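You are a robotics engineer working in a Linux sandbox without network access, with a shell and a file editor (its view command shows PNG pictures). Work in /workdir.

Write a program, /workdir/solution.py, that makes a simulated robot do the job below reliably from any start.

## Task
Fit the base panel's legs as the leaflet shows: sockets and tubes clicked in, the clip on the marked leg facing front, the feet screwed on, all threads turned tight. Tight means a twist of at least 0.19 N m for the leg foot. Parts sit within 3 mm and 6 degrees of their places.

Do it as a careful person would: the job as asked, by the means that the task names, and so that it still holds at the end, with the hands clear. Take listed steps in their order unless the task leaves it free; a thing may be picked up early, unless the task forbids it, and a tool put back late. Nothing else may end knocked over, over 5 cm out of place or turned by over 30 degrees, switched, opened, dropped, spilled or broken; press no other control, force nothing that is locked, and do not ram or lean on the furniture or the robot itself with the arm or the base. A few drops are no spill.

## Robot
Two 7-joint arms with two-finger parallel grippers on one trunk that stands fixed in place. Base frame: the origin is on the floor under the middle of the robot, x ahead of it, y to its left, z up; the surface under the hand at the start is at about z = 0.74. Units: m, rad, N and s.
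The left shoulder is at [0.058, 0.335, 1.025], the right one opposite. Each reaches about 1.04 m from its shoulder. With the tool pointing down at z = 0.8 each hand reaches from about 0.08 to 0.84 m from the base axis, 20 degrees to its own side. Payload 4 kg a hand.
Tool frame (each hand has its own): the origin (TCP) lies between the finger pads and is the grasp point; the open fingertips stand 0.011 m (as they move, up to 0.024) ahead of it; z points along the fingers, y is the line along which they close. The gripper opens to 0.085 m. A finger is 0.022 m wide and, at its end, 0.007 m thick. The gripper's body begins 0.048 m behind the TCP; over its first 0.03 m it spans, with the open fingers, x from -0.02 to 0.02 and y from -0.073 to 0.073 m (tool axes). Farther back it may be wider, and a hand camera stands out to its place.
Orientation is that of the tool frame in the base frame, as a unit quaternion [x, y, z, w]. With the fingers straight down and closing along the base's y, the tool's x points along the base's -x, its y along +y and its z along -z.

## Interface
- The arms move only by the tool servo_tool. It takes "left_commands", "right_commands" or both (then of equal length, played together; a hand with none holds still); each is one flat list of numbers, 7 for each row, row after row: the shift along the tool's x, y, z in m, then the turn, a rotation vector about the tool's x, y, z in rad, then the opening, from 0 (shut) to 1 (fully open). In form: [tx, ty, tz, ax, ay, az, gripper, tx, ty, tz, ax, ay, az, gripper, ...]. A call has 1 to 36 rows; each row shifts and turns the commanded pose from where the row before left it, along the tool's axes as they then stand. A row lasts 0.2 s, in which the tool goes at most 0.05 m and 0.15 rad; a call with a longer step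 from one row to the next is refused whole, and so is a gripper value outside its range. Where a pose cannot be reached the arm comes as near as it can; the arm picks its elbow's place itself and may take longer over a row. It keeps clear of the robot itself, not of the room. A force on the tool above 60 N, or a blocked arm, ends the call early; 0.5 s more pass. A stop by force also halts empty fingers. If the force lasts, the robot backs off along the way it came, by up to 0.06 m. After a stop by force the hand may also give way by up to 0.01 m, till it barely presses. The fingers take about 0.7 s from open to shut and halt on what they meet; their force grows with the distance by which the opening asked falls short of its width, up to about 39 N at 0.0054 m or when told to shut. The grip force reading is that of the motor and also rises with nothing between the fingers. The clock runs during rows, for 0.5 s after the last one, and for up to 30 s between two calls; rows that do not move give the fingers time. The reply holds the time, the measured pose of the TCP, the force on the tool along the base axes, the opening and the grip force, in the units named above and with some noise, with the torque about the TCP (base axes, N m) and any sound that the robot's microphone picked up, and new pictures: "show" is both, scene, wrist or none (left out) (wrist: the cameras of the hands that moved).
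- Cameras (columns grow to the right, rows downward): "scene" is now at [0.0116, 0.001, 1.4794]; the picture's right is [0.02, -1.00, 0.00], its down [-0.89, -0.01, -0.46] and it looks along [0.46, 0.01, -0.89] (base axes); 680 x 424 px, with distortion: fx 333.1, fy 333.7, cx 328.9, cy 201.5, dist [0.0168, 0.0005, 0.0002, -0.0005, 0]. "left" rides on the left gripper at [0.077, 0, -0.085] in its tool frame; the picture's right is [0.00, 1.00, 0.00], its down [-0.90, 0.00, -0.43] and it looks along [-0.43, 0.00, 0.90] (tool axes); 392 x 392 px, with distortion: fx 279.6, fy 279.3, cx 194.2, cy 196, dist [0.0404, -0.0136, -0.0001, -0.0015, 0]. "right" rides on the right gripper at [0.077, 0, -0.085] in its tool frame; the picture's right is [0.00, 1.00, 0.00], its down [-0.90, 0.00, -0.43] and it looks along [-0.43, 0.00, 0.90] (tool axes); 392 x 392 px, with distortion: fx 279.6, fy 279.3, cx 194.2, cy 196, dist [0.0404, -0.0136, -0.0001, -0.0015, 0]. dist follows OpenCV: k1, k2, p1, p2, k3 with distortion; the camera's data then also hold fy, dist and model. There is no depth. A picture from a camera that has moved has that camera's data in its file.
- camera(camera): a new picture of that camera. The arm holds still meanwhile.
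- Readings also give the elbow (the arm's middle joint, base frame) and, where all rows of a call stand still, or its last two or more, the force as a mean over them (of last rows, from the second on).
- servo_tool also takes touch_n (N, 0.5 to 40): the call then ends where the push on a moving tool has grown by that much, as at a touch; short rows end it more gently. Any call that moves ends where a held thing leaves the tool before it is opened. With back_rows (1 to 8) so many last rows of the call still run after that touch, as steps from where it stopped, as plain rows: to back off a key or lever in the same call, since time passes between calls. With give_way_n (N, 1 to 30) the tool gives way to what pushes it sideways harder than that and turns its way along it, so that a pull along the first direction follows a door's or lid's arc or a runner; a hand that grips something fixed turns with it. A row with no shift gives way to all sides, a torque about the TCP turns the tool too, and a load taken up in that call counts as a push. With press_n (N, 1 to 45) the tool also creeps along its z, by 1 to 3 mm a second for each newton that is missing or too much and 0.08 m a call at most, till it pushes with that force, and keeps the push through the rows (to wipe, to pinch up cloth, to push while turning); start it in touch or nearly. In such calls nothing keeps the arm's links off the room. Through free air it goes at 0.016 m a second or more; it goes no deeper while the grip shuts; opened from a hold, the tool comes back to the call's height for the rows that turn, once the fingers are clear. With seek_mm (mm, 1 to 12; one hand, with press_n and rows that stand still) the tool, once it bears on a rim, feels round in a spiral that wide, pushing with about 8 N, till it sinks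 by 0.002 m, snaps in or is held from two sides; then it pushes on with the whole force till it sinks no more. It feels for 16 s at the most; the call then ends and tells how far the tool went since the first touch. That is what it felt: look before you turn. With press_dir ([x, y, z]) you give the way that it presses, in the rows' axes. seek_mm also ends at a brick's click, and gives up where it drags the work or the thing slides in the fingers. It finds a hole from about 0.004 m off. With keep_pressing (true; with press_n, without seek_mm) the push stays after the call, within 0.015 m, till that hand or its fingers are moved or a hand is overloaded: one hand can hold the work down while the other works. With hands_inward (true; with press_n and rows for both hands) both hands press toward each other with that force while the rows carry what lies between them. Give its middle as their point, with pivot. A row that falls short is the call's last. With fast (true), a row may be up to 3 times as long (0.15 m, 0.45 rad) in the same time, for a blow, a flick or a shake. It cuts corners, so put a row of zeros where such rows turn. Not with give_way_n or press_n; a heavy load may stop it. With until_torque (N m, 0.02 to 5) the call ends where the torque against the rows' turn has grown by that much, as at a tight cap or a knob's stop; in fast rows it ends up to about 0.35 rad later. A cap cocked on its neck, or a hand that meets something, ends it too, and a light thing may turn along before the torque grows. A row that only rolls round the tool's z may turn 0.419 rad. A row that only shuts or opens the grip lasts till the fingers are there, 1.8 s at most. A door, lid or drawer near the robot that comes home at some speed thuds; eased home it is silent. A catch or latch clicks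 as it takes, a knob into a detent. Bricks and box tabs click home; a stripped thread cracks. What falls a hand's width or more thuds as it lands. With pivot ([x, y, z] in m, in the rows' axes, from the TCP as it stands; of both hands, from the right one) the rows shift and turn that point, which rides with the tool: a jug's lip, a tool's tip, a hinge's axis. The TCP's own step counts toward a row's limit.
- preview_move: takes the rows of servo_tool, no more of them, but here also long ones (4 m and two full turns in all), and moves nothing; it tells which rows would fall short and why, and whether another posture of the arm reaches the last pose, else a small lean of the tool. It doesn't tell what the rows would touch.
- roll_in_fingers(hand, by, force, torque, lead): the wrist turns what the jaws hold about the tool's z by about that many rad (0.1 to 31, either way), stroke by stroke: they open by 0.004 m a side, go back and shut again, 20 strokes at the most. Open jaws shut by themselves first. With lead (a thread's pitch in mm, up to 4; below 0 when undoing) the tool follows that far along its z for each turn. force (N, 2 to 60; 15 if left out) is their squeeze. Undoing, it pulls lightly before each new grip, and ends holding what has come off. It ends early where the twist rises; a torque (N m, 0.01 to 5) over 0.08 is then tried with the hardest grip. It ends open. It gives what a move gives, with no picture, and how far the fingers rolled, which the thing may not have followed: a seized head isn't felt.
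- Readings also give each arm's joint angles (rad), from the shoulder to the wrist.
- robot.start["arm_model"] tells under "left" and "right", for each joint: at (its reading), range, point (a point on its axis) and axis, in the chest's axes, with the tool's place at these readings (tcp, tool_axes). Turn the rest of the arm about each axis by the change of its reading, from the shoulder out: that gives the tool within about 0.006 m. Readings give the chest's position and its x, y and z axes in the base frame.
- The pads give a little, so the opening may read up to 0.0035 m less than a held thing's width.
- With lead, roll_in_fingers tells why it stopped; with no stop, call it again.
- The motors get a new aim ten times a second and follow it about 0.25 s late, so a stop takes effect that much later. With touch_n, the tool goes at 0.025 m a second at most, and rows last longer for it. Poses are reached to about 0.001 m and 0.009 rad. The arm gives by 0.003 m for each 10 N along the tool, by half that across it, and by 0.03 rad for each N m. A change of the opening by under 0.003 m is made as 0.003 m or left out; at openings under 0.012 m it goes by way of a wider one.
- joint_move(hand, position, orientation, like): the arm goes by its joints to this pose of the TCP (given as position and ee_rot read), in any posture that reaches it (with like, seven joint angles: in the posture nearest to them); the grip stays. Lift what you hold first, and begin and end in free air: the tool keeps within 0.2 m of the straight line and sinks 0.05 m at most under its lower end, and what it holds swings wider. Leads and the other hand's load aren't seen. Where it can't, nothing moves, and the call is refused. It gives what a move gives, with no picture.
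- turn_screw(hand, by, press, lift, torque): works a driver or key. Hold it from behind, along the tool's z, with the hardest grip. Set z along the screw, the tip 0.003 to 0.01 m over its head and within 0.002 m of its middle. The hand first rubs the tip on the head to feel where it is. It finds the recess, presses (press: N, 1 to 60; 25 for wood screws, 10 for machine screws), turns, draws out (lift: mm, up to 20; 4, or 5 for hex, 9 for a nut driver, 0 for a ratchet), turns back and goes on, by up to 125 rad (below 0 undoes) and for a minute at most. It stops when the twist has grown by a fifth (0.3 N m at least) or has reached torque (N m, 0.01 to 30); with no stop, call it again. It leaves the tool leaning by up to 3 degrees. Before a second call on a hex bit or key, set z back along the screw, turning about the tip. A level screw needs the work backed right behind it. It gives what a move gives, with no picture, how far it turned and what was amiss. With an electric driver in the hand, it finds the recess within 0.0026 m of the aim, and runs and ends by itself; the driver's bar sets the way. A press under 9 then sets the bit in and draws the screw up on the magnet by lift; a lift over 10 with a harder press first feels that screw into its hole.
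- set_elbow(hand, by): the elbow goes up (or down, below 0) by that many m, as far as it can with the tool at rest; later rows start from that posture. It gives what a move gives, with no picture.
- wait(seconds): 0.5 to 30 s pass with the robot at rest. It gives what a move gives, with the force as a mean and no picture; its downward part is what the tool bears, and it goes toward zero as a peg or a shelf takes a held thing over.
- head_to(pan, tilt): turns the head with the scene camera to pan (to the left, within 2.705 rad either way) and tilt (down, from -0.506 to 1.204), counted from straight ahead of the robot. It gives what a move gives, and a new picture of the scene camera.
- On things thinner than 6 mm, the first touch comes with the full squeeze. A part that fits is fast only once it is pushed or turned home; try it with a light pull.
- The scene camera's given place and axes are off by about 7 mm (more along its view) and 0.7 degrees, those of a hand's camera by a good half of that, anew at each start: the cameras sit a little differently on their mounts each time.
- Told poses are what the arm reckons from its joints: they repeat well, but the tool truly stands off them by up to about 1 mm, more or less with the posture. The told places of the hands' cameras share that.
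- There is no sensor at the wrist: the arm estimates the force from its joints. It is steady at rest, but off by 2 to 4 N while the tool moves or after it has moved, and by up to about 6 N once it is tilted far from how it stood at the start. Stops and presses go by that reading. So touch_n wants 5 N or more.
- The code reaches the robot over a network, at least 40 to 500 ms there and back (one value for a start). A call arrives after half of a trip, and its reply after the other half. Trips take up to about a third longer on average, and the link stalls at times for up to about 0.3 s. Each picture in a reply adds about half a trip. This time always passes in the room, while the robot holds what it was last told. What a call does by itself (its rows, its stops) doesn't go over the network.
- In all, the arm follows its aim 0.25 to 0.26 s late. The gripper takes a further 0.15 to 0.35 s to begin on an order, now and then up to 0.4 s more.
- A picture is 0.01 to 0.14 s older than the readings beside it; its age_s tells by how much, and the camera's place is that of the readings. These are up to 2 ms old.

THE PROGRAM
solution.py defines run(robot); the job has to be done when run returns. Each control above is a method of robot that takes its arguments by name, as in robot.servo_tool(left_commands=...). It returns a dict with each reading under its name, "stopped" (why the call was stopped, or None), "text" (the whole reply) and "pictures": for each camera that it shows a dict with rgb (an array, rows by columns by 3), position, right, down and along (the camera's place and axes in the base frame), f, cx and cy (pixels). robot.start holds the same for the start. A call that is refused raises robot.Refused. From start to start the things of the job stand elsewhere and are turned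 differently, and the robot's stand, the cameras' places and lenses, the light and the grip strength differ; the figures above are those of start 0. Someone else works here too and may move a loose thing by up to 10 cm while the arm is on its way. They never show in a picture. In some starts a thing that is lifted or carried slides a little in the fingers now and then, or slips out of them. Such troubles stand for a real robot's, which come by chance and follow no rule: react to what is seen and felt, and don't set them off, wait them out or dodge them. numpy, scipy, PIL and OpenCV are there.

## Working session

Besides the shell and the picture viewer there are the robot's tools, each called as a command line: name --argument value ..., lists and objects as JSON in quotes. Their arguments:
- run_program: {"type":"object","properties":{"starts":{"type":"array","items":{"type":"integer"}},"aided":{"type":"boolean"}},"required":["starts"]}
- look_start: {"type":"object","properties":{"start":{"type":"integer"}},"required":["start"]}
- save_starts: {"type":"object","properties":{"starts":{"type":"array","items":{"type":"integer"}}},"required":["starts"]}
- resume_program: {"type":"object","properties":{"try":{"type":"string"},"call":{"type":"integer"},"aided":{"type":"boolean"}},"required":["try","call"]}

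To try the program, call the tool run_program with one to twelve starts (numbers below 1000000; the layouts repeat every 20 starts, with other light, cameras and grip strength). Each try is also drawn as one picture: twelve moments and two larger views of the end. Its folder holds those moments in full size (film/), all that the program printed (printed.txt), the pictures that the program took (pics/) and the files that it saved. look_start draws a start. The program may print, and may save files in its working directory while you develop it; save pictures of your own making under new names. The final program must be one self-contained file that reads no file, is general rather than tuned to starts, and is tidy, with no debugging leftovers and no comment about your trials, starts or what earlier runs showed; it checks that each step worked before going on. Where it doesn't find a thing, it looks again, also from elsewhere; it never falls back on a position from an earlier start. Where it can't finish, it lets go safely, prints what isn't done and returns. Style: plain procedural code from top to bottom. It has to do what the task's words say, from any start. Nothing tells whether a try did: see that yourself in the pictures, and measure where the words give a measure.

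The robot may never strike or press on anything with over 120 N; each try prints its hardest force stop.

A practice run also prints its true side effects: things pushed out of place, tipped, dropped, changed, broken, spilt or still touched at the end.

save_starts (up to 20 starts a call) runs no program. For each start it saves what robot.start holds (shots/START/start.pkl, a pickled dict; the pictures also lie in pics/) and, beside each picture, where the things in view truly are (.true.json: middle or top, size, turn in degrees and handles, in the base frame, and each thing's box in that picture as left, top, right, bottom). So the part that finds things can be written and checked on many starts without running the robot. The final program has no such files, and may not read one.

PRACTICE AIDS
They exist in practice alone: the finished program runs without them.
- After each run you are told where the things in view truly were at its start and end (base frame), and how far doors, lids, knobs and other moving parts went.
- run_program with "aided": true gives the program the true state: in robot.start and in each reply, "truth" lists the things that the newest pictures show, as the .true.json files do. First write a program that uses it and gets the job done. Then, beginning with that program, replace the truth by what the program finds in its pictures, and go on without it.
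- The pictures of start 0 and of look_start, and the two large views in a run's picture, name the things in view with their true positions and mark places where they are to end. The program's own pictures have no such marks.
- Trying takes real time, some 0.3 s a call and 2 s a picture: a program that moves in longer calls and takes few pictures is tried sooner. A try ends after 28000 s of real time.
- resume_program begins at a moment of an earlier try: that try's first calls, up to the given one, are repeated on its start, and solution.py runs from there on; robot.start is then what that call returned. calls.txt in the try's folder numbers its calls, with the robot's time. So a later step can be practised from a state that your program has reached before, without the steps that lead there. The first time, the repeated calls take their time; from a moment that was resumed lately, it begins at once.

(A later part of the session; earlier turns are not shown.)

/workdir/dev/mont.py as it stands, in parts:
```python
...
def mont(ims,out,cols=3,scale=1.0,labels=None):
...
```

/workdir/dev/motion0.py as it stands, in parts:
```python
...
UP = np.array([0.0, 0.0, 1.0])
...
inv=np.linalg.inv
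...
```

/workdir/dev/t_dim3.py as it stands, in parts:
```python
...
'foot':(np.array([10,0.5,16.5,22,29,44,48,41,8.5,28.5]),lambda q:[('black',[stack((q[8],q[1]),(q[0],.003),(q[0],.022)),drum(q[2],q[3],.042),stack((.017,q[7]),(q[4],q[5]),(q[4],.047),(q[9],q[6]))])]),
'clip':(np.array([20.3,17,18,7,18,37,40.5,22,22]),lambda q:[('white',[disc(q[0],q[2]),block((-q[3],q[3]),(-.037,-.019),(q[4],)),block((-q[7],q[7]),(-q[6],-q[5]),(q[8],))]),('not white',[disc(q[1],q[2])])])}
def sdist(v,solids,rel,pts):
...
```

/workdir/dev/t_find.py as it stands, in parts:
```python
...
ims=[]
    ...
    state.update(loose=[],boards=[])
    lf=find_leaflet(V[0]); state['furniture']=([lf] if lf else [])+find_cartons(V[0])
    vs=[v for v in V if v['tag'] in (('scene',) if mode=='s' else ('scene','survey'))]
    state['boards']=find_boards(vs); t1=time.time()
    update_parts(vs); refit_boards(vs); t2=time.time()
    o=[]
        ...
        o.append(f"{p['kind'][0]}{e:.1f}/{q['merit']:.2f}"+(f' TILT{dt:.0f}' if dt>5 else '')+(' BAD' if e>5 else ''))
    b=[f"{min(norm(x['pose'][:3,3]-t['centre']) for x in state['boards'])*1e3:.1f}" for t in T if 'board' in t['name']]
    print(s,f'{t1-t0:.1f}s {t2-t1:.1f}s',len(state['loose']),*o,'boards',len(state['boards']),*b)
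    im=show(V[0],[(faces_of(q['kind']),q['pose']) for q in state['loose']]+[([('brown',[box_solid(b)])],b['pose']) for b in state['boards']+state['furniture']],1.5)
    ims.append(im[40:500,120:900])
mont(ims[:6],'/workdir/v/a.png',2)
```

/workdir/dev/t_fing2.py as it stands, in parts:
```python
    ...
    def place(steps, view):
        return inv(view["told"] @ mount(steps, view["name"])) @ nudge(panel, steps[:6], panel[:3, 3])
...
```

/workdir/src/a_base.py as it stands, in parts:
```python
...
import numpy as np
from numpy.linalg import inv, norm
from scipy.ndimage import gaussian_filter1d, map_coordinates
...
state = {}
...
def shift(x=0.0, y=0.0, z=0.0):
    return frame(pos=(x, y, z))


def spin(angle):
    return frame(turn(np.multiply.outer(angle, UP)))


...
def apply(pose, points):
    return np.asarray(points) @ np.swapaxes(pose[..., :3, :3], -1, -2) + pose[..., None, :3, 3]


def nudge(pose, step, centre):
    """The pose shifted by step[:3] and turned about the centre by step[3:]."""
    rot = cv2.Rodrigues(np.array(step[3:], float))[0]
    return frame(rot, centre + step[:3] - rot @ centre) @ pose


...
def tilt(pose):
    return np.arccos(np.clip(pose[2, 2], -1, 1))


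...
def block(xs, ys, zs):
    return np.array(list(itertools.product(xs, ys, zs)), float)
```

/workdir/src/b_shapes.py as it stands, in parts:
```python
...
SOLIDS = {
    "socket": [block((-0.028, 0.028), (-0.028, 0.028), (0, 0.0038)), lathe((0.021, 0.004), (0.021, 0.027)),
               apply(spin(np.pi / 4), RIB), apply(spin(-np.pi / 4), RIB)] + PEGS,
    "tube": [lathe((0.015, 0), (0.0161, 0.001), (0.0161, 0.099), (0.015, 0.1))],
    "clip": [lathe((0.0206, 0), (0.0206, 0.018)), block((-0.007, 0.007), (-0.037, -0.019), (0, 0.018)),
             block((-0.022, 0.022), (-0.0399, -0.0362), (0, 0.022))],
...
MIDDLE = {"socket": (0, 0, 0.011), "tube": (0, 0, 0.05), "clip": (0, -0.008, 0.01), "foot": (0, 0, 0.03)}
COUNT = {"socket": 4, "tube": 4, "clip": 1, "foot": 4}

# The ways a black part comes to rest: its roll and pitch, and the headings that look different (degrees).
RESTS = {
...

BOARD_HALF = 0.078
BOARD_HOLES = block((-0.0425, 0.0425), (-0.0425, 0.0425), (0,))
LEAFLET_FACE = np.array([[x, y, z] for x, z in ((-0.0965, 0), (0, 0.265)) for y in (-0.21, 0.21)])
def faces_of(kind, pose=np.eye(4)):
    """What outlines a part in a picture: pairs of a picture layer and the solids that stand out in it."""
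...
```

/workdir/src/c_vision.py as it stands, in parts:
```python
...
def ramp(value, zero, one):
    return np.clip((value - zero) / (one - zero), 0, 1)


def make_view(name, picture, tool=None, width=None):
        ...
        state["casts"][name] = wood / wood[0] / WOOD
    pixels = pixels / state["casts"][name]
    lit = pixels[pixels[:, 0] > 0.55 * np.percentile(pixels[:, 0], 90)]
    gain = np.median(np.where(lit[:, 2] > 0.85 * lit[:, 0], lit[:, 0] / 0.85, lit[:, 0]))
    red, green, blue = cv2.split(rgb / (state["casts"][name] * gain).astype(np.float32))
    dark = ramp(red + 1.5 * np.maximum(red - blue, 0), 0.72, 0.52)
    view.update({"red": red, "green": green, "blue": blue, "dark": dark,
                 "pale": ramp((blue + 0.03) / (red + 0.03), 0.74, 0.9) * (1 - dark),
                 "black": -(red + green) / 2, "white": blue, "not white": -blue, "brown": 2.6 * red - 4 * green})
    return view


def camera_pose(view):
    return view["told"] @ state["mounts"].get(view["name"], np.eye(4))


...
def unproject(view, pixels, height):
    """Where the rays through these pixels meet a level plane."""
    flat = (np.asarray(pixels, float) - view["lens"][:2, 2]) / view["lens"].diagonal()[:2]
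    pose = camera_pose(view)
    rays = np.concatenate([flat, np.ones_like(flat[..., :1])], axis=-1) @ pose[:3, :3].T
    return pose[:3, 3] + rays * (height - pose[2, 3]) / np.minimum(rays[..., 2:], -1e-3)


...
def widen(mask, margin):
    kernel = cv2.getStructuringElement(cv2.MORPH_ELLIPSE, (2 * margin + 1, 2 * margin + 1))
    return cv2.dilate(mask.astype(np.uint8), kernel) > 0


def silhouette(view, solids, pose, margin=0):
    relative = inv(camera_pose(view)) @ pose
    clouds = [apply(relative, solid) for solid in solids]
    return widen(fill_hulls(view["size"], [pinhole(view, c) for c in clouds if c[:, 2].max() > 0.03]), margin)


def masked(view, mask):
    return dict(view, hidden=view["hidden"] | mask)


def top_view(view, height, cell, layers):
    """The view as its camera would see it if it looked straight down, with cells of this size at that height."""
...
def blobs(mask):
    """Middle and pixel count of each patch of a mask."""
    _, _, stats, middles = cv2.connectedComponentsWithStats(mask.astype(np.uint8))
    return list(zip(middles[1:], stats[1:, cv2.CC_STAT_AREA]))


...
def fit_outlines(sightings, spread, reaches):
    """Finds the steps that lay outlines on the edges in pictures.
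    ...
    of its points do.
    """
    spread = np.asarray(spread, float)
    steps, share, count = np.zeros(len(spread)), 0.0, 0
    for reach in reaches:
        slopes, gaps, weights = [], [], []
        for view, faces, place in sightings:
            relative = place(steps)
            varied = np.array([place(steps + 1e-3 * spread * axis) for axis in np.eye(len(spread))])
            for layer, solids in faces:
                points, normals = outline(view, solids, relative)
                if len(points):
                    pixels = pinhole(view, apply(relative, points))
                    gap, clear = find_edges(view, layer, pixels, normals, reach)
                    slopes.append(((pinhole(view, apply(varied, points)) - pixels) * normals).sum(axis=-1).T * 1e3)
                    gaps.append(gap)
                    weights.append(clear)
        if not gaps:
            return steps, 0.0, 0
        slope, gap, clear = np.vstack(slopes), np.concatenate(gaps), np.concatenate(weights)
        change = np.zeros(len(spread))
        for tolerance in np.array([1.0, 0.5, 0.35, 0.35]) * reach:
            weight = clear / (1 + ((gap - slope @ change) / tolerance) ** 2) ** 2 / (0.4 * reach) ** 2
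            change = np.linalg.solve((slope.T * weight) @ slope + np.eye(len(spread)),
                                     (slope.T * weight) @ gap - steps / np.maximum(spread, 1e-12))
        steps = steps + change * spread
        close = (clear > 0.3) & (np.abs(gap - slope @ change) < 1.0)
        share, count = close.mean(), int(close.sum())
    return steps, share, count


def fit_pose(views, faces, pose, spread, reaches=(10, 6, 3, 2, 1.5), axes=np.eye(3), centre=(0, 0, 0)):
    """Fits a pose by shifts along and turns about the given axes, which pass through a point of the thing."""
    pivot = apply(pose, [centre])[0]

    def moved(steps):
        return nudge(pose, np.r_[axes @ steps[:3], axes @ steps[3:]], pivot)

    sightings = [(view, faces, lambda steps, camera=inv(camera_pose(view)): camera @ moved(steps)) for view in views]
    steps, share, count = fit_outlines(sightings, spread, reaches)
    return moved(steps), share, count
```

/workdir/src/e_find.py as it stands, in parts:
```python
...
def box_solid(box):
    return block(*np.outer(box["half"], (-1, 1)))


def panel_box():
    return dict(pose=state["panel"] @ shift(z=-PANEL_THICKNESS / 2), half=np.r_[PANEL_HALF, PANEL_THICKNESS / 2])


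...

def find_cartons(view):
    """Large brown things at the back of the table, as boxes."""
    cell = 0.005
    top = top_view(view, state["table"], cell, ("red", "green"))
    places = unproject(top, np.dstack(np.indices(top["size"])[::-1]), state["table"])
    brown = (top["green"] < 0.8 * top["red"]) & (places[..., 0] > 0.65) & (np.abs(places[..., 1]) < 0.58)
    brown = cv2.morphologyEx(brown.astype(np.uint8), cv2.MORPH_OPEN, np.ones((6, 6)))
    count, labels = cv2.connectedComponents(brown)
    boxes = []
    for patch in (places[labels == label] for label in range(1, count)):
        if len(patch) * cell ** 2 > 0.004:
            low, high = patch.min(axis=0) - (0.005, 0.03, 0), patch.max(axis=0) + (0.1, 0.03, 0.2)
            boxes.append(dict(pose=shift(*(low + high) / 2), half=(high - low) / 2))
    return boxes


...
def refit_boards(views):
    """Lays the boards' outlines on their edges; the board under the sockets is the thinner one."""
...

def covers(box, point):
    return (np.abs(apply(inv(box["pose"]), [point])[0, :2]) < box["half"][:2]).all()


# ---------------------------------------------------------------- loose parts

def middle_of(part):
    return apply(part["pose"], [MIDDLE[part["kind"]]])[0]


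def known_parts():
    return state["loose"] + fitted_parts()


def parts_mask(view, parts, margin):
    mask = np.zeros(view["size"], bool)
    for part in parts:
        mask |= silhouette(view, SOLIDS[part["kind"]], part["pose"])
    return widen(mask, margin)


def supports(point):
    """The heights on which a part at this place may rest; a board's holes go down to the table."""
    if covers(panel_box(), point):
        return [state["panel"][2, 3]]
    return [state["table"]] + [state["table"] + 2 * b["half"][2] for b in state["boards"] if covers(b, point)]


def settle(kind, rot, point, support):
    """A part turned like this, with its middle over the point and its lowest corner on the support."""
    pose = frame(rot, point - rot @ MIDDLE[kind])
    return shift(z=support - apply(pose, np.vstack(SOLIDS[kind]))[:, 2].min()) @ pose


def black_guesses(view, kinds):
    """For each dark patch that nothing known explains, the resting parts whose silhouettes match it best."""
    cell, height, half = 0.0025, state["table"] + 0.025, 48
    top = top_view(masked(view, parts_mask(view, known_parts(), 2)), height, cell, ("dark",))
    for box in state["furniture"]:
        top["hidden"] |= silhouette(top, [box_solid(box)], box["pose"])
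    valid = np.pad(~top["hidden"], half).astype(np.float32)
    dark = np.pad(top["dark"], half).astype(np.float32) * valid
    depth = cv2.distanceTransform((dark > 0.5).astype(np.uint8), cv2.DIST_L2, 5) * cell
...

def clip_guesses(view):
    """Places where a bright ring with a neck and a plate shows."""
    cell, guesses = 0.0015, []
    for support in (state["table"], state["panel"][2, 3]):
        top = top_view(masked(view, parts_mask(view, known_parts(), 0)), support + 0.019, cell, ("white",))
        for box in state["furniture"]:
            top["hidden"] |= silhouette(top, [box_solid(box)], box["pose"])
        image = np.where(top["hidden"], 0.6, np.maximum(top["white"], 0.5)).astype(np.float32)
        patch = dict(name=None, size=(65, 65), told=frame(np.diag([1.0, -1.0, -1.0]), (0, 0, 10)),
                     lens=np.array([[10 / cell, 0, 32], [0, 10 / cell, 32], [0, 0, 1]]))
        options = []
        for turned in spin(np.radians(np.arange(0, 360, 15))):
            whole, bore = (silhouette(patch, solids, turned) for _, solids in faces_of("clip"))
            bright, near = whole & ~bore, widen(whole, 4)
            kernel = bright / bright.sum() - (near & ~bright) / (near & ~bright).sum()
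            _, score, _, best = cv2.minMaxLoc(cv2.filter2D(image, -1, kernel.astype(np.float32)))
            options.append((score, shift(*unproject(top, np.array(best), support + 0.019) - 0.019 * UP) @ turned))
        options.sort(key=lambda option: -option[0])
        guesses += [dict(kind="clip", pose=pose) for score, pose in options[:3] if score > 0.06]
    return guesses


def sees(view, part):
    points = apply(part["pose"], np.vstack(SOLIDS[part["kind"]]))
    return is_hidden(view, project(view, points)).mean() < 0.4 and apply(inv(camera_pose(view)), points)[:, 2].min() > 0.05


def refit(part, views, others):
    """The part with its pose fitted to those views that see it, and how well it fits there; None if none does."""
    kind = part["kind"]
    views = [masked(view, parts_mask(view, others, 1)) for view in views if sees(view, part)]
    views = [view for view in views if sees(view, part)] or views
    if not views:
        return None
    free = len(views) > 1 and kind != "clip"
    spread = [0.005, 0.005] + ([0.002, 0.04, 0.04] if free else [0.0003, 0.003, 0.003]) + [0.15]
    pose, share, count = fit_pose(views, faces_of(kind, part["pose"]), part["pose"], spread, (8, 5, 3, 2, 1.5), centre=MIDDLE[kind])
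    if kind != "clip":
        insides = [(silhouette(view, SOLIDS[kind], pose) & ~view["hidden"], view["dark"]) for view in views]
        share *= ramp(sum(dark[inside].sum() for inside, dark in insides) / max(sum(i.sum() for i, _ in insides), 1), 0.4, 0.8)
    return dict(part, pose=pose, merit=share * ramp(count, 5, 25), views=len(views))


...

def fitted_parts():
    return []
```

```bash
cd /workdir; python3 - <<'E'
s=open('src/e_find.py').read()
a=s.index('def supports'); b=s.index('def settle')
s=s[:a]+'''def supports(point):
    """The heights on which a part at this place may rest; a board's holes go nearly down to the table."""
    if covers(panel_box(), point):
        return [state["panel"][2, 3]]
    tops = [state["table"] + 2 * board["half"][2] for board in state["boards"] if covers(board, point)]
    return [state["table"] + 0.0025 * bool(tops)] + tops


'''+s[b:]
a=s.index('def black_guesses'); b=s.index('def clip_guesses')
s=s[:a]+'''def clear_of_furniture(view):
    for box in state["furniture"]:
        view = masked(view, silhouette(view, [box_solid(box)], box["pose"]))
    return view


def dark_patches(top):
    """The pixels in the middles of the dark patches of a top view that are thick enough to be a part."""
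    depth = cv2.distanceTransform(((top["dark"] > 0.5) & ~top["hidden"]).astype(np.uint8), cv2.DIST_L2, 5) * CELL
    depth[widen(depth > 0.045, round(0.045 / CELL))] = 0
    patches = []
    while depth.max() > 0.011:
        patches.append(cv2.minMaxLoc(depth)[3])
        cv2.circle(depth, patches[-1], round(0.03 / CELL), 0, -1)
    return patches


def black_guesses(top, pixel, kinds):
    """The resting parts whose silhouettes best match the dark patch at this pixel of a top view."""
    half, slack = 28, 12
    patch = dict(top, size=(2 * half + 1,) * 2, lens=top["lens"].copy())
    patch["lens"][:2, 2] -= np.array(pixel) - half
    seed = unproject(top, pixel, state["table"] + 0.025)
    rests, masks = [], []
    for kind, (level, support) in itertools.product(kinds, enumerate(supports(seed))):
        for roll, lean, headings, odds in RESTS[kind]:
            for rot in Rotation.from_euler("xyz", [(roll, lean, h) for h in headings], degrees=True).as_matrix():
                height = middle_of(dict(kind=kind, pose=settle(kind, rot, seed, support)))[2]
                pose = settle(kind, rot, unproject(top, pixel, height), support)
                inside = silhouette(patch, SOLIDS[kind], pose)
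                rests.append((kind, (roll, lean, level), pose, height, odds - 0.1 * level))
                masks.append([inside / inside.sum(), (widen(inside, 2) & ~inside) / (widen(inside, 2) & ~inside).sum()])
    masks = np.array(masks, np.float32).reshape(2 * len(rests), -1)
    total, seen = (sliding_window_view(np.pad(image, half + slack)[pixel[1]:, pixel[0]:], patch["size"])
                   [:2 * slack + 1, :2 * slack + 1].reshape(-1, masks.shape[1]).astype(np.float32) @ masks.T
                   for image in (top["dark"] * ~top["hidden"], ~top["hidden"]))
    means = (total + 0.4 * (1 - seen) ** 2) / (seen + (1 - seen) ** 2)
    scores = (means[:, 0::2] - means[:, 1::2]) * [rest[-1] for rest in rests]
    guesses = {}
    for number in np.argsort(-scores.max(axis=0)):
        kind, rest, pose, height, odds = rests[number]
        if scores[:, number].max() > max(0.4, scores.max() - 0.25) and len(guesses) < 5:
            offset = np.array(np.unravel_index(scores[:, number].argmax(), (2 * slack + 1,) * 2))[::-1] - slack
            moved = shift(*unproject(top, pixel + offset, height) - unproject(top, pixel, height)) @ pose
            guesses.setdefault((kind, rest), dict(kind=kind, pose=moved, odds=odds))
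    return list(guesses.values())


'''+s[b:]
s=s.replace('''        top = top_view(masked(view, parts_mask(view, known_parts(), 0)), support + 0.019, cell, ("white",))
        for box in state["furniture"]:
            top["hidden"] |= silhouette(top, [box_solid(box)], box["pose"])
''','''        top = top_view(masked(view, parts_mask(view, known_parts(), 0)), support + 0.019, cell, ("white",))
''')
s=s.replace('''            _, score, _, best = cv2.minMaxLoc(cv2.filter2D(image, -1, kernel.astype(np.float32)))
''','''            _, score, _, best = cv2.minMaxLoc(cv2.filter2D(image, -1, kernel.astype(np.float32)), where)
''').replace('''        patch = dict(name=None, size=(65, 65)''','''        on_panel = silhouette(top, [box_solid(panel_box())], panel_box()["pose"])
        where = (~top["hidden"] & (on_panel == (support > state["table"]))).astype(np.uint8)
        patch = dict(name=None, size=(65, 65)''').replace('guesses += [dict(kind="clip", pose=pose) for','guesses += [dict(kind="clip", pose=pose, odds=1) for')
a=s.index('def refit(part'); b=s.index('def fitted_parts')
s=s[:a]+'''def refit(part, views, others, spread=(0.005, 0.005, 0.001, 0.005, 0.005, 0.15)):
    """The part with its pose fitted to those views that see it, and how well it fits there; None if none does."""
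    kind = part["kind"]
    views = [masked(view, parts_mask(view, others, 1)) for view in views if sees(view, part)]
    views = [view for view in views if sees(view, part)] or views
    if not views:
        return None
    pose, share, count = fit_pose(views, faces_of(kind, part["pose"]), part["pose"], spread, (8, 5, 3, 2, 1.5),
                                  centre=MIDDLE[kind])
    if kind != "clip":
        inside = np.concatenate([view["dark"][silhouette(view, SOLIDS[kind], pose) & ~view["hidden"]] for view in views])
        share *= ramp(inside.sum() / max(len(inside), 1), 0.4, 0.8)
    return dict(part, pose=pose, merit=share * ramp(count, 5, 25), views=len(views))


def lacking():
    return [kind for kind in COUNT if sum(part["kind"] == kind for part in known_parts()) < COUNT[kind]]


def adopt(guesses, views):
    """Adds the guess that fits the views best to the loose parts, if it fits well and its place is free."""
    guesses = [guess for guess in (refit(guess, views, known_parts()) for guess in guesses)
               if guess is not None and guess["merit"] > 0.5 and guess["kind"] in lacking()
               and all(norm((middle_of(guess) - middle_of(part))[:2]) > 0.028 for part in known_parts())]
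    if guesses:
        state["loose"].append(max(guesses, key=lambda guess: guess["merit"] * guess["odds"]))


def update_parts(views):
    """Brings the list of loose parts up to date: parts that these views contradict leave it, new ones join it."""
    views = [clear_of_furniture(view) for view in views]
    for part in state["loose"]:
        part.update(refit(part, views, [other for other in known_parts() if other is not part]) or {"views": 0})
    doubtful = [part for part in state["loose"] if part["views"] and part["merit"] < 0.8]
    state["loose"] = [part for part in state["loose"] if not (part["views"] and part["merit"] < 0.8)]
    for view in views:
        top = top_view(view, state["table"] + 0.025, CELL, ("dark",))
        for pixel in dark_patches(masked(top, parts_mask(top, known_parts(), 1))):
            kinds, taken = [kind for kind in lacking() if kind != "clip"], parts_mask(top, known_parts(), 1)
            if kinds and not taken[pixel[::-1]]:
                near = [part for part in doubtful if parts_mask(top, [part], 0)[pixel[::-1]]]
                adopt(near + black_guesses(masked(top, taken), pixel, kinds), views)
        if "clip" in lacking():
            adopt([part for part in doubtful if part["kind"] == "clip"] + clip_guesses(view), views)
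    for part in doubtful:
        adopt([part], views)


'''+s[b:]
s=s.replace("# ---------------------------------------------------------------- loose parts\n","# ---------------------------------------------------------------- loose parts\n\nCELL = 0.003\n\n")
open('src/e_find.py','w').write(s)
s=open('src/b_shapes.py').read()
a=s.index('# The ways'); b=s.index('BOARD_HALF')
s=s[:a]+'''# The ways a black part comes to rest: its roll and pitch, the headings that look different (degrees), and
# how readily that way is believed.
RESTS = {
    "socket": [(0, 0, range(0, 90, 10), 1), (180, 0, range(0, 90, 15), 0.85),
               (105, 0, range(0, 360, 20), 0.85), (22, 0, range(0, 360, 20), 0.85)],
    "tube": [(0, 0, [0], 1), (0, 90, range(0, 180, 12), 1)],
    "foot": [(0, 0, [0], 1), (0, 180, [0], 0.9), (0, 67, range(0, 360, 20), 1)],
}

'''+s[b:]
open('src/b_shapes.py','w').write(s)
s=open('src/a_base.py').read()
s=s.replace("from numpy.linalg","from numpy.lib.stride_tricks import sliding_window_view\nfrom numpy.linalg"); open('src/a_base.py','w').write(s)
s=open('src/c_vision.py').read()
s=s.replace('''        close = (clear > 0.3) & (np.abs(gap - slope @ change) < 1.0)
        share, count = close.mean(), int(close.sum())''','''        close = (clear > 0.3) * np.exp(-((gap - slope @ change) / 1.3) ** 2)
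        share, count = close.mean(), close.sum()''')
open('src/c_vision.py','w').write(s)
E
sed -i "s/('scene','survey'))\]/('scene','survey','cal'))]/; s/o.append(f\"{p\['kind'\]\[0\]}{e:.1f}\/{q\['merit'\]:.2f}\"/o.append(f\"{p['kind'][0]}{e:.0f}\/{q['merit']*100:.0f}\"/" dev/t_find.py
export OPENBLAS_NUM_THREADS=1; python3 dev/t_find.py s 0 1 2 3 4 5 6 7 8 9 >/tmp/o1 & python3 dev/t_find.py w 3 4 1 0 5 7 2 6 8 9; wait; cat /tmp/o1
```

```text
3 1.2s 4.7s 13 c1/90 s2/85 t2/92 f1/93 s2/92 t1/92 f0/97 s2/84 t2/94 f0/77 s2/94 t0/95 f0/87 boards 2 86.0
4 1.1s 4.5s 13 c1/92 s1/81 t1/92 f1/87 s2/94 t2/90 f2/71 s1/87 t1/80 f2/97 s1/95 t1/96 f1/78 boards 2 661.1
1 1.1s 4.4s 13 c1/95 s1/92 t1/90 f1/79 s1/90 t1/74 f1/89 s1/88 t1/99 f0/88 s1/95 t1/96 f1/89 boards 2 20.1
0 1.0s 4.4s 13 c1/93 s1/80 t85/98 TILT90 BAD f1/63 s1/91 t3/95 f1/91 s1/92 t1/98 f3/89 s1/88 t1/80 f1/92 boards 2 22.0
5 1.0s 4.2s 13 c1/89 s1/83 t1/92 f0/78 s1/87 t1/97 f1/85 s1/89 t0/78 f0/77 s85/87 BAD t1/98 f1/96 boards 2 6.3
7 1.0s 4.2s 13 c1/83 s1/81 t1/79 f1/93 s1/89 t1/90 f1/80 s1/86 t1/95 f1/89 s1/92 t1/66 f1/94 boards 2 10.4
2 0.9s 4.4s 13 c2/87 s1/81 t1/71 f1/82 s1/92 t1/93 f1/89 s1/88 t0/71 f0/70 s1/89 t1/97 f0/94 boards 2 17.5
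6 1.0s 4.1s 13 c1/91 s1/86 t1/89 f1/84 s1/92 t2/94 f1/90 s1/86 t1/90 f1/98 s1/92 t1/98 f1/88 boards 2 12.9
8 1.0s 3.9s 13 c0/89 s1/85 t1/96 f1/79 s1/93 t2/91 f2/77 s1/86 t1/87 f2/90 s1/93 t1/96 f2/93 boards 2 21.1
9 1.0s 4.7s 13 c1/93 s1/87 t1/98 f1/69 s1/90 t1/91 f0/88 s1/86 t1/97 f1/80 s1/92 t1/93 f0/90 boards 2 11.2
0 0.8s 3.0s 13 c1/79 s1/90 t85/99 TILT90 BAD f2/84 s1/94 t1/99 f2/94 s1/91 t1/99 f2/90 s1/89 t1/81 f2/85 boards 2 0.8
1 0.8s 2.9s 13 c1/82 s1/93 t49/89 TILT90 BAD f1/87 s1/90 t2/84 f1/95 s1/90 t1/99 f0/96 s1/91 t1/98 f0/95 boards 2 1.2
2 0.8s 3.1s 13 c2/84 s1/89 t48/95 TILT90 BAD f2/88 s1/90 t0/85 f1/90 s1/92 t3/65 f1/87 s1/92 t1/99 f1/98 boards 2 1.3
3 0.8s 3.4s 13 c2/76 s1/81 t1/57 f1/91 s1/76 t48/67 TILT90 BAD f4/87 s2/78 t1/56 f30/89 TILT67 BAD s1/75 t1/81 f1/82 boards 2 90.4
4 0.8s 3.2s 13 c3/78 s1/93 t1/87 f1/83 s1/93 t1/94 f1/84 s2/86 t3/76 f2/94 s1/91 t1/98 f1/81 boards 2 5.7
5 0.7s 3.0s 13 c2/86 s1/91 t2/98 f1/90 s1/93 t1/92 f1/95 s2/87 t49/94 TILT90 BAD f3/91 s85/93 BAD t1/99 f190/90 BAD boards 2 15.8
6 0.8s 4.1s 12 c3/77 s1/77 t44/59 TILT90 BAD f1/86 s1/79 t2/65 f1/88 s85/77 BAD t1/65 f241/83 BAD s2/76 t4/78 f4/83 boards 2 14.9
7 0.7s 4.1s 11 c2/74 s1/78 t49/62 TILT90 BAD f1/75 s1/72 t175/66 TILT90 BAD f2/58 s85/78 BAD t51/74 TILT90 BAD f112/75 TILT67 BAD s1/70 t1/66 f1/75 boards 2 17.7
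8 0.7s 2.6s 13 c1/77 s1/87 t53/85 TILT90 BAD f2/75 s2/87 t1/92 f4/86 s2/83 t1/71 f2/91 s1/90 t49/91 TILT90 BAD f1/94 boards 2 1.3
9 0.7s 3.2s 13 c1/82 s1/88 t3/84 f3/97 s1/88 t1/75 f3/96 s1/89 t3/96 f3/88 s1/88 t2/80 f3/90 boards 2 1.4
```

```bash
cd /workdir; cat >> dev/t_find.py <<'E'
E
sed -i 's/    ims.append(im\[40:500,120:900\])/    ims.append(im[140:500,120:900])\n    if len(sys.argv)<7: print([(q["kind"],middle_of(q).round(2),round(q["merit"],2),q["views"]) for q in state["loose"] if min(norm(middle_of(q)-middle_of(p)) for p in P)>0.01])/' dev/t_find.py; export OPENBLAS_NUM_THREADS=1; python3 dev/t_find.py w 0 5 3 4
```

```text
0 1.1s 4.4s 13 c1/93 s1/80 t85/98 TILT90 BAD f1/63 s1/91 t3/95 f1/91 s1/92 t1/98 f3/89 s1/88 t1/80 f1/92 boards 2 22.0
[('tube', array([0.12, 0.63, 0.76]), np.float64(0.55), 1)]
5 0.9s 4.2s 13 c1/89 s1/83 t1/92 f0/78 s1/87 t1/97 f1/85 s1/89 t0/78 f0/77 s85/87 BAD t1/98 f1/96 boards 2 6.3
[('socket', array([0.2 , 0.58, 0.76]), np.float64(0.54), 1)]
3 1.0s 4.5s 13 c1/90 s2/85 t2/92 f1/93 s2/92 t1/92 f0/97 s2/84 t2/94 f0/77 s2/94 t0/95 f0/87 boards 2 86.0
[]
4 0.9s 4.5s 13 c1/92 s1/81 t1/92 f1/87 s2/94 t2/90 f2/71 s1/87 t1/80 f2/97 s1/95 t1/96 f1/78 boards 2 661.1
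[]
```

View /workdir/v/a.png

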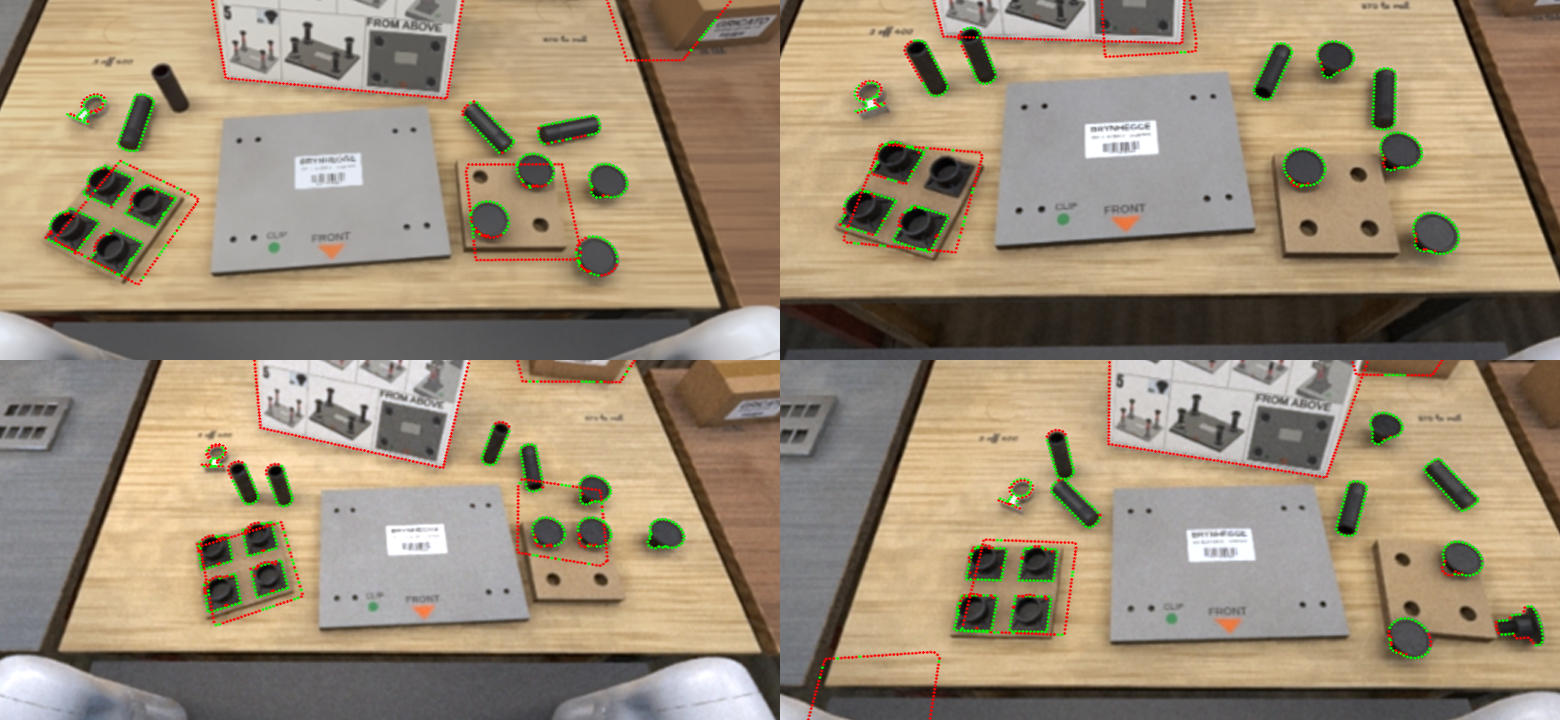

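```bash
cd /workdir; python3 - <<'E'
s=open('src/e_find.py').read()
a=s.index('def find_cartons'); b=s.index('def covers')
s=s[:a]+'''def find_table(view):
    """The wooden top that the panel lies on, as a box, and the cartons that stand on it."""
    cell = 0.005
    top = top_view(clear_of_furniture(view), state["table"], cell, ("red", "green", "blue"))
    places = unproject(top, np.dstack(np.indices(top["size"])[::-1]), state["table"])
    warm = (top["blue"] < 0.78 * top["red"]) & (top["red"] > 0.35) & ~top["hidden"]

    def patches(mask, size):
        count, labels = cv2.connectedComponents(cv2.morphologyEx(mask.astype(np.uint8), cv2.MORPH_OPEN, np.ones((size, size))))
        return [places[labels == label] for label in range(1, count)]

    def bounds(low, high):
        return dict(pose=shift(*(low + high) / 2), half=(high - low) / 2)

    wood = np.vstack([patch for patch in patches(warm & (top["green"] > 0.81 * top["red"]) & (top["red"] > 0.6), 4)
                      if norm(patch - state["panel"][:3, 3], axis=1).min() < 0.25])
    table = bounds(wood.min(axis=0) - 0.1 * UP, wood.max(axis=0))
    behind = (np.abs(places - table["pose"][:3, 3]) < table["half"] - 0.02)[..., :2].all(axis=-1) & (places[..., 0] > 0.65)
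    cartons = [bounds(patch.min(axis=0) - (0.005, 0.03, 0), patch.max(axis=0) + (0.1, 0.03, 0.2))
               for patch in patches(warm & (top["green"] < 0.79 * top["red"]) & behind, 6) if len(patch) * cell ** 2 > 0.003]
    return table, cartons


def find_boards(view):
    """The square boards that the sockets and feet come on, each known by its four holes or the parts in them."""
    cell, height = 0.002, state["table"] + 0.025
    top = top_view(masked(view, parts_mask(view, known_parts(), 2)), height, cell, ("red",))
    hollow = (top["red"] < 0.68 * cv2.medianBlur(np.uint8(np.clip(top["red"], 0, 2) * 100), 25) / 100) & ~top["hidden"]
    holes = [unproject(top, middle, height) for middle, area in blobs(hollow) if 1.2e-4 < area * cell ** 2 < 7e-4]
    upright = [part for part in state["loose"] if part["kind"] in ("socket", "foot") and tilt(part["pose"]) < 0.1]
    spots = np.array([middle_of(part) for part in upright] + holes).reshape(-1, 3) * (1, 1, 0)
    options, boards = [], []
    for a, b in itertools.permutations(spots, 2):
        if abs(norm(b - a) - BOARD_PITCH) < 0.007 and not covers(panel_box(), a):
            pose = shift(*(a + b) / 2) @ spin(np.arctan2(b[1] - a[1], b[0] - a[0])) @ shift(y=BOARD_PITCH / 2)
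            gaps = norm(apply(pose, BOARD_HOLES)[:, None] - spots, axis=-1).min(axis=1)
            options.append((ramp(gaps, 0.015, 0).sum(), pose))
    for score, pose in sorted(options, key=lambda option: -option[0]):
        if score > 2.2 and all(norm((pose - board["pose"])[:2, 3]) > 2 * BOARD_HALF - 0.01 for board in boards):
            board = dict(pose=pose, half=np.array([BOARD_HALF, BOARD_HALF, 0.0125]))
            if any(part["kind"] == "socket" and covers(board, middle_of(part)) for part in upright):
                board["half"][2] = 0.006
            boards.append(dict(board, pose=shift(z=state["table"] + board["half"][2]) @ pose))
    return boards


'''+s[b:]
s=s.replace('''def lacking():
    return [kind for kind in COUNT if sum(part["kind"] == kind for part in known_parts()) < COUNT[kind]]
''','''def unfitted(kind):
    return COUNT[kind] - sum(part["kind"] == kind for part in fitted_parts())
''').replace(''' and guess["kind"] in lacking()
''','''
''').replace('''            kinds, taken = [kind for kind in lacking() if kind != "clip"], parts_mask(top, known_parts(), 1)
            if kinds and not taken[pixel[::-1]]:''','''            taken = parts_mask(top, known_parts(), 1)
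            if kinds and not taken[pixel[::-1]] and covers(state["top"], unproject(top, pixel, state["table"] + 0.025)):''').replace('''    for view in views:
        top = top_view(view, state["table"] + 0.025''','''    kinds = [kind for kind in RESTS if unfitted(kind)]
    for view in views:
        top = top_view(view, state["table"] + 0.025''').replace('''        if "clip" in lacking():
''','''        if unfitted("clip") and not any(part["kind"] == "clip" and part["merit"] > 0.7 for part in state["loose"]):
''').replace('''        adopt([part], views)

''','''        adopt([part], views)
    ranked = sorted(state["loose"], key=lambda part: -part["merit"] * part["odds"] - 0.1 * min(part["views"], 2))
    state["loose"] = [part for kind in COUNT for part in [p for p in ranked if p["kind"] == kind][:unfitted(kind)]]

''').replace('''               and all(norm((middle''','''               and covers(state["top"], middle_of(guess)) and all(norm((middle''')
open('src/e_find.py','w').write(s)
s=open('src/b_shapes.py').read()
s=s.replace("BOARD_HOLES = block((-0.0425, 0.0425), (-0.0425, 0.0425), (0,))","BOARD_PITCH = 0.085\nBOARD_HOLES = block((-0.5, 0.5), (-0.5, 0.5), (0,)) * BOARD_PITCH")
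open('src/b_shapes.py','w').write(s)
s=open('src/c_vision.py').read()
s=s.replace(', "brown": 2.6 * red - 4 * green','')
a=s.index('def fit_pose')
s=s[:a]+'''def fit_pose(views, faces, pose, spread, reaches=(10, 6, 3, 2, 1.5), axes=np.eye(3), centre=(0, 0, 0)):
    """Fits a pose by shifts along and turns about the given axes, which pass through a point of the thing.

    Where there are several views, each may stand off its told place a little.
    """
    pivot = apply(pose, [centre])[0]
    slack = [0.003 if view["tool"] is None else 0.0004 for view in views for _ in range(3)] if len(views) > 1 else []

    def moved(steps):
        return nudge(pose, np.r_[axes @ steps[:3], axes @ steps[3:6]], pivot)

    def seen(steps, camera, number):
        return shift(*steps[6 + 3 * number:][:3]) @ camera @ moved(steps)

    sightings = [(view, faces, partial(seen, camera=inv(camera_pose(view)), number=n)) for n, view in enumerate(views)]
    steps, share, count = fit_outlines(sightings, list(spread) + slack, reaches)
    return moved(steps), share, count


'''
s=s.replace('''            varied = np.array([place(steps + 1e-3 * spread * axis) for axis in np.eye(len(spread))])
''','''            varied = np.array([place(steps + 1e-3 * spread * axis) for axis in np.eye(len(spread))])
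''')
open('src/c_vision.py','w').write(s)
s=open('dev/t_find.py').read()
s=s.replace("state['furniture']=([lf] if lf else [])+find_cartons(V[0])","state['furniture']=([lf] if lf else []); state['top'],c=find_table(V[0]); state['furniture']+=c")
s=s.replace("state['boards']=find_boards(vs); t1","t1").replace("refit_boards(vs)","state['boards']=find_boards(V[0])").replace("('brown',","('white',").replace("state['boards']+state['furniture']","state['boards']+state['furniture']+[state['top']]").replace("im[140:500,120:900]","im[0:520,60:960]").replace("mont(ims[:6],'/workdir/v/a.png',2)","mont(ims[:6],'/workdir/v/a.png',3,0.7)")
s=s.replace("min(norm(x['pose'][:3,3]-t['centre']) for x in state['boards'])","min([norm(x['pose'][:3,3]-t['centre']) for x in state['boards']]+[1])")
open('dev/t_find.py','w').write(s)
E
export OPENBLAS_NUM_THREADS=1; python3 dev/t_find.py w 2 6 8 9 >/tmp/o1 & python3 dev/t_find.py w 3 4 1 0 5 7; wait; cat /tmp/o1
```

```text
3 0.3s 4.9s 13 c1/91 s2/84 t2/93 f1/93 s2/94 t1/91 f0/96 s2/85 t2/95 f1/83 s2/94 t0/96 f1/87 boards 2 1.4
4 0.3s 5.2s 13 c1/92 s1/84 t1/94 f1/90 s1/96 t1/94 f2/74 s1/87 t1/82 f2/98 s1/96 t1/97 f1/81 boards 3 1.3
1 0.3s 5.0s 13 c1/96 s1/92 t1/90 f1/79 s1/90 t1/75 f1/88 s0/88 t1/99 f1/91 s1/95 t1/96 f1/91 boards 2 1.0
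0 0.3s 6.2s 13 c1/92 s1/81 t1/91 f1/71 s0/93 t2/98 f1/91 s1/93 t1/99 f2/94 s1/90 t1/85 f1/94 boards 2 0.3
5 0.3s 4.6s 13 c1/89 s1/86 t1/93 f1/79 s1/91 t1/98 f1/87 s2/91 t1/83 f0/79 s1/91 t1/98 f1/97 boards 2 1.8
7 0.3s 5.6s 13 c2/83 s1/82 t0/80 f1/94 s1/94 t1/90 f1/79 s0/86 t1/95 f1/91 s1/94 t1/66 f1/94 boards 2 0.3
2 0.3s 5.3s 13 c2/88 s0/81 t1/72 f1/83 s1/94 t1/94 f1/89 s1/89 t0/71 f0/74 s1/89 t1/99 f1/96 boards 2 0.7
[]
6 0.3s 5.0s 13 c1/90 s1/87 t1/91 f1/86 s1/96 t2/94 f1/90 s1/87 t1/93 f1/98 s1/94 t1/98 f1/91 boards 2 0.6
[]
8 0.3s 5.1s 13 c0/89 s1/87 t0/97 f1/83 s1/95 t1/94 f1/84 s1/87 t1/87 f2/89 s1/93 t1/96 f2/94 boards 2 0.3
[]
9 0.3s 6.1s 13 c1/91 s1/87 t1/98 f1/75 s1/93 t1/94 f1/94 s0/86 t1/98 f1/82 s1/93 t1/96 f0/98 boards 3 0.8
[]
```

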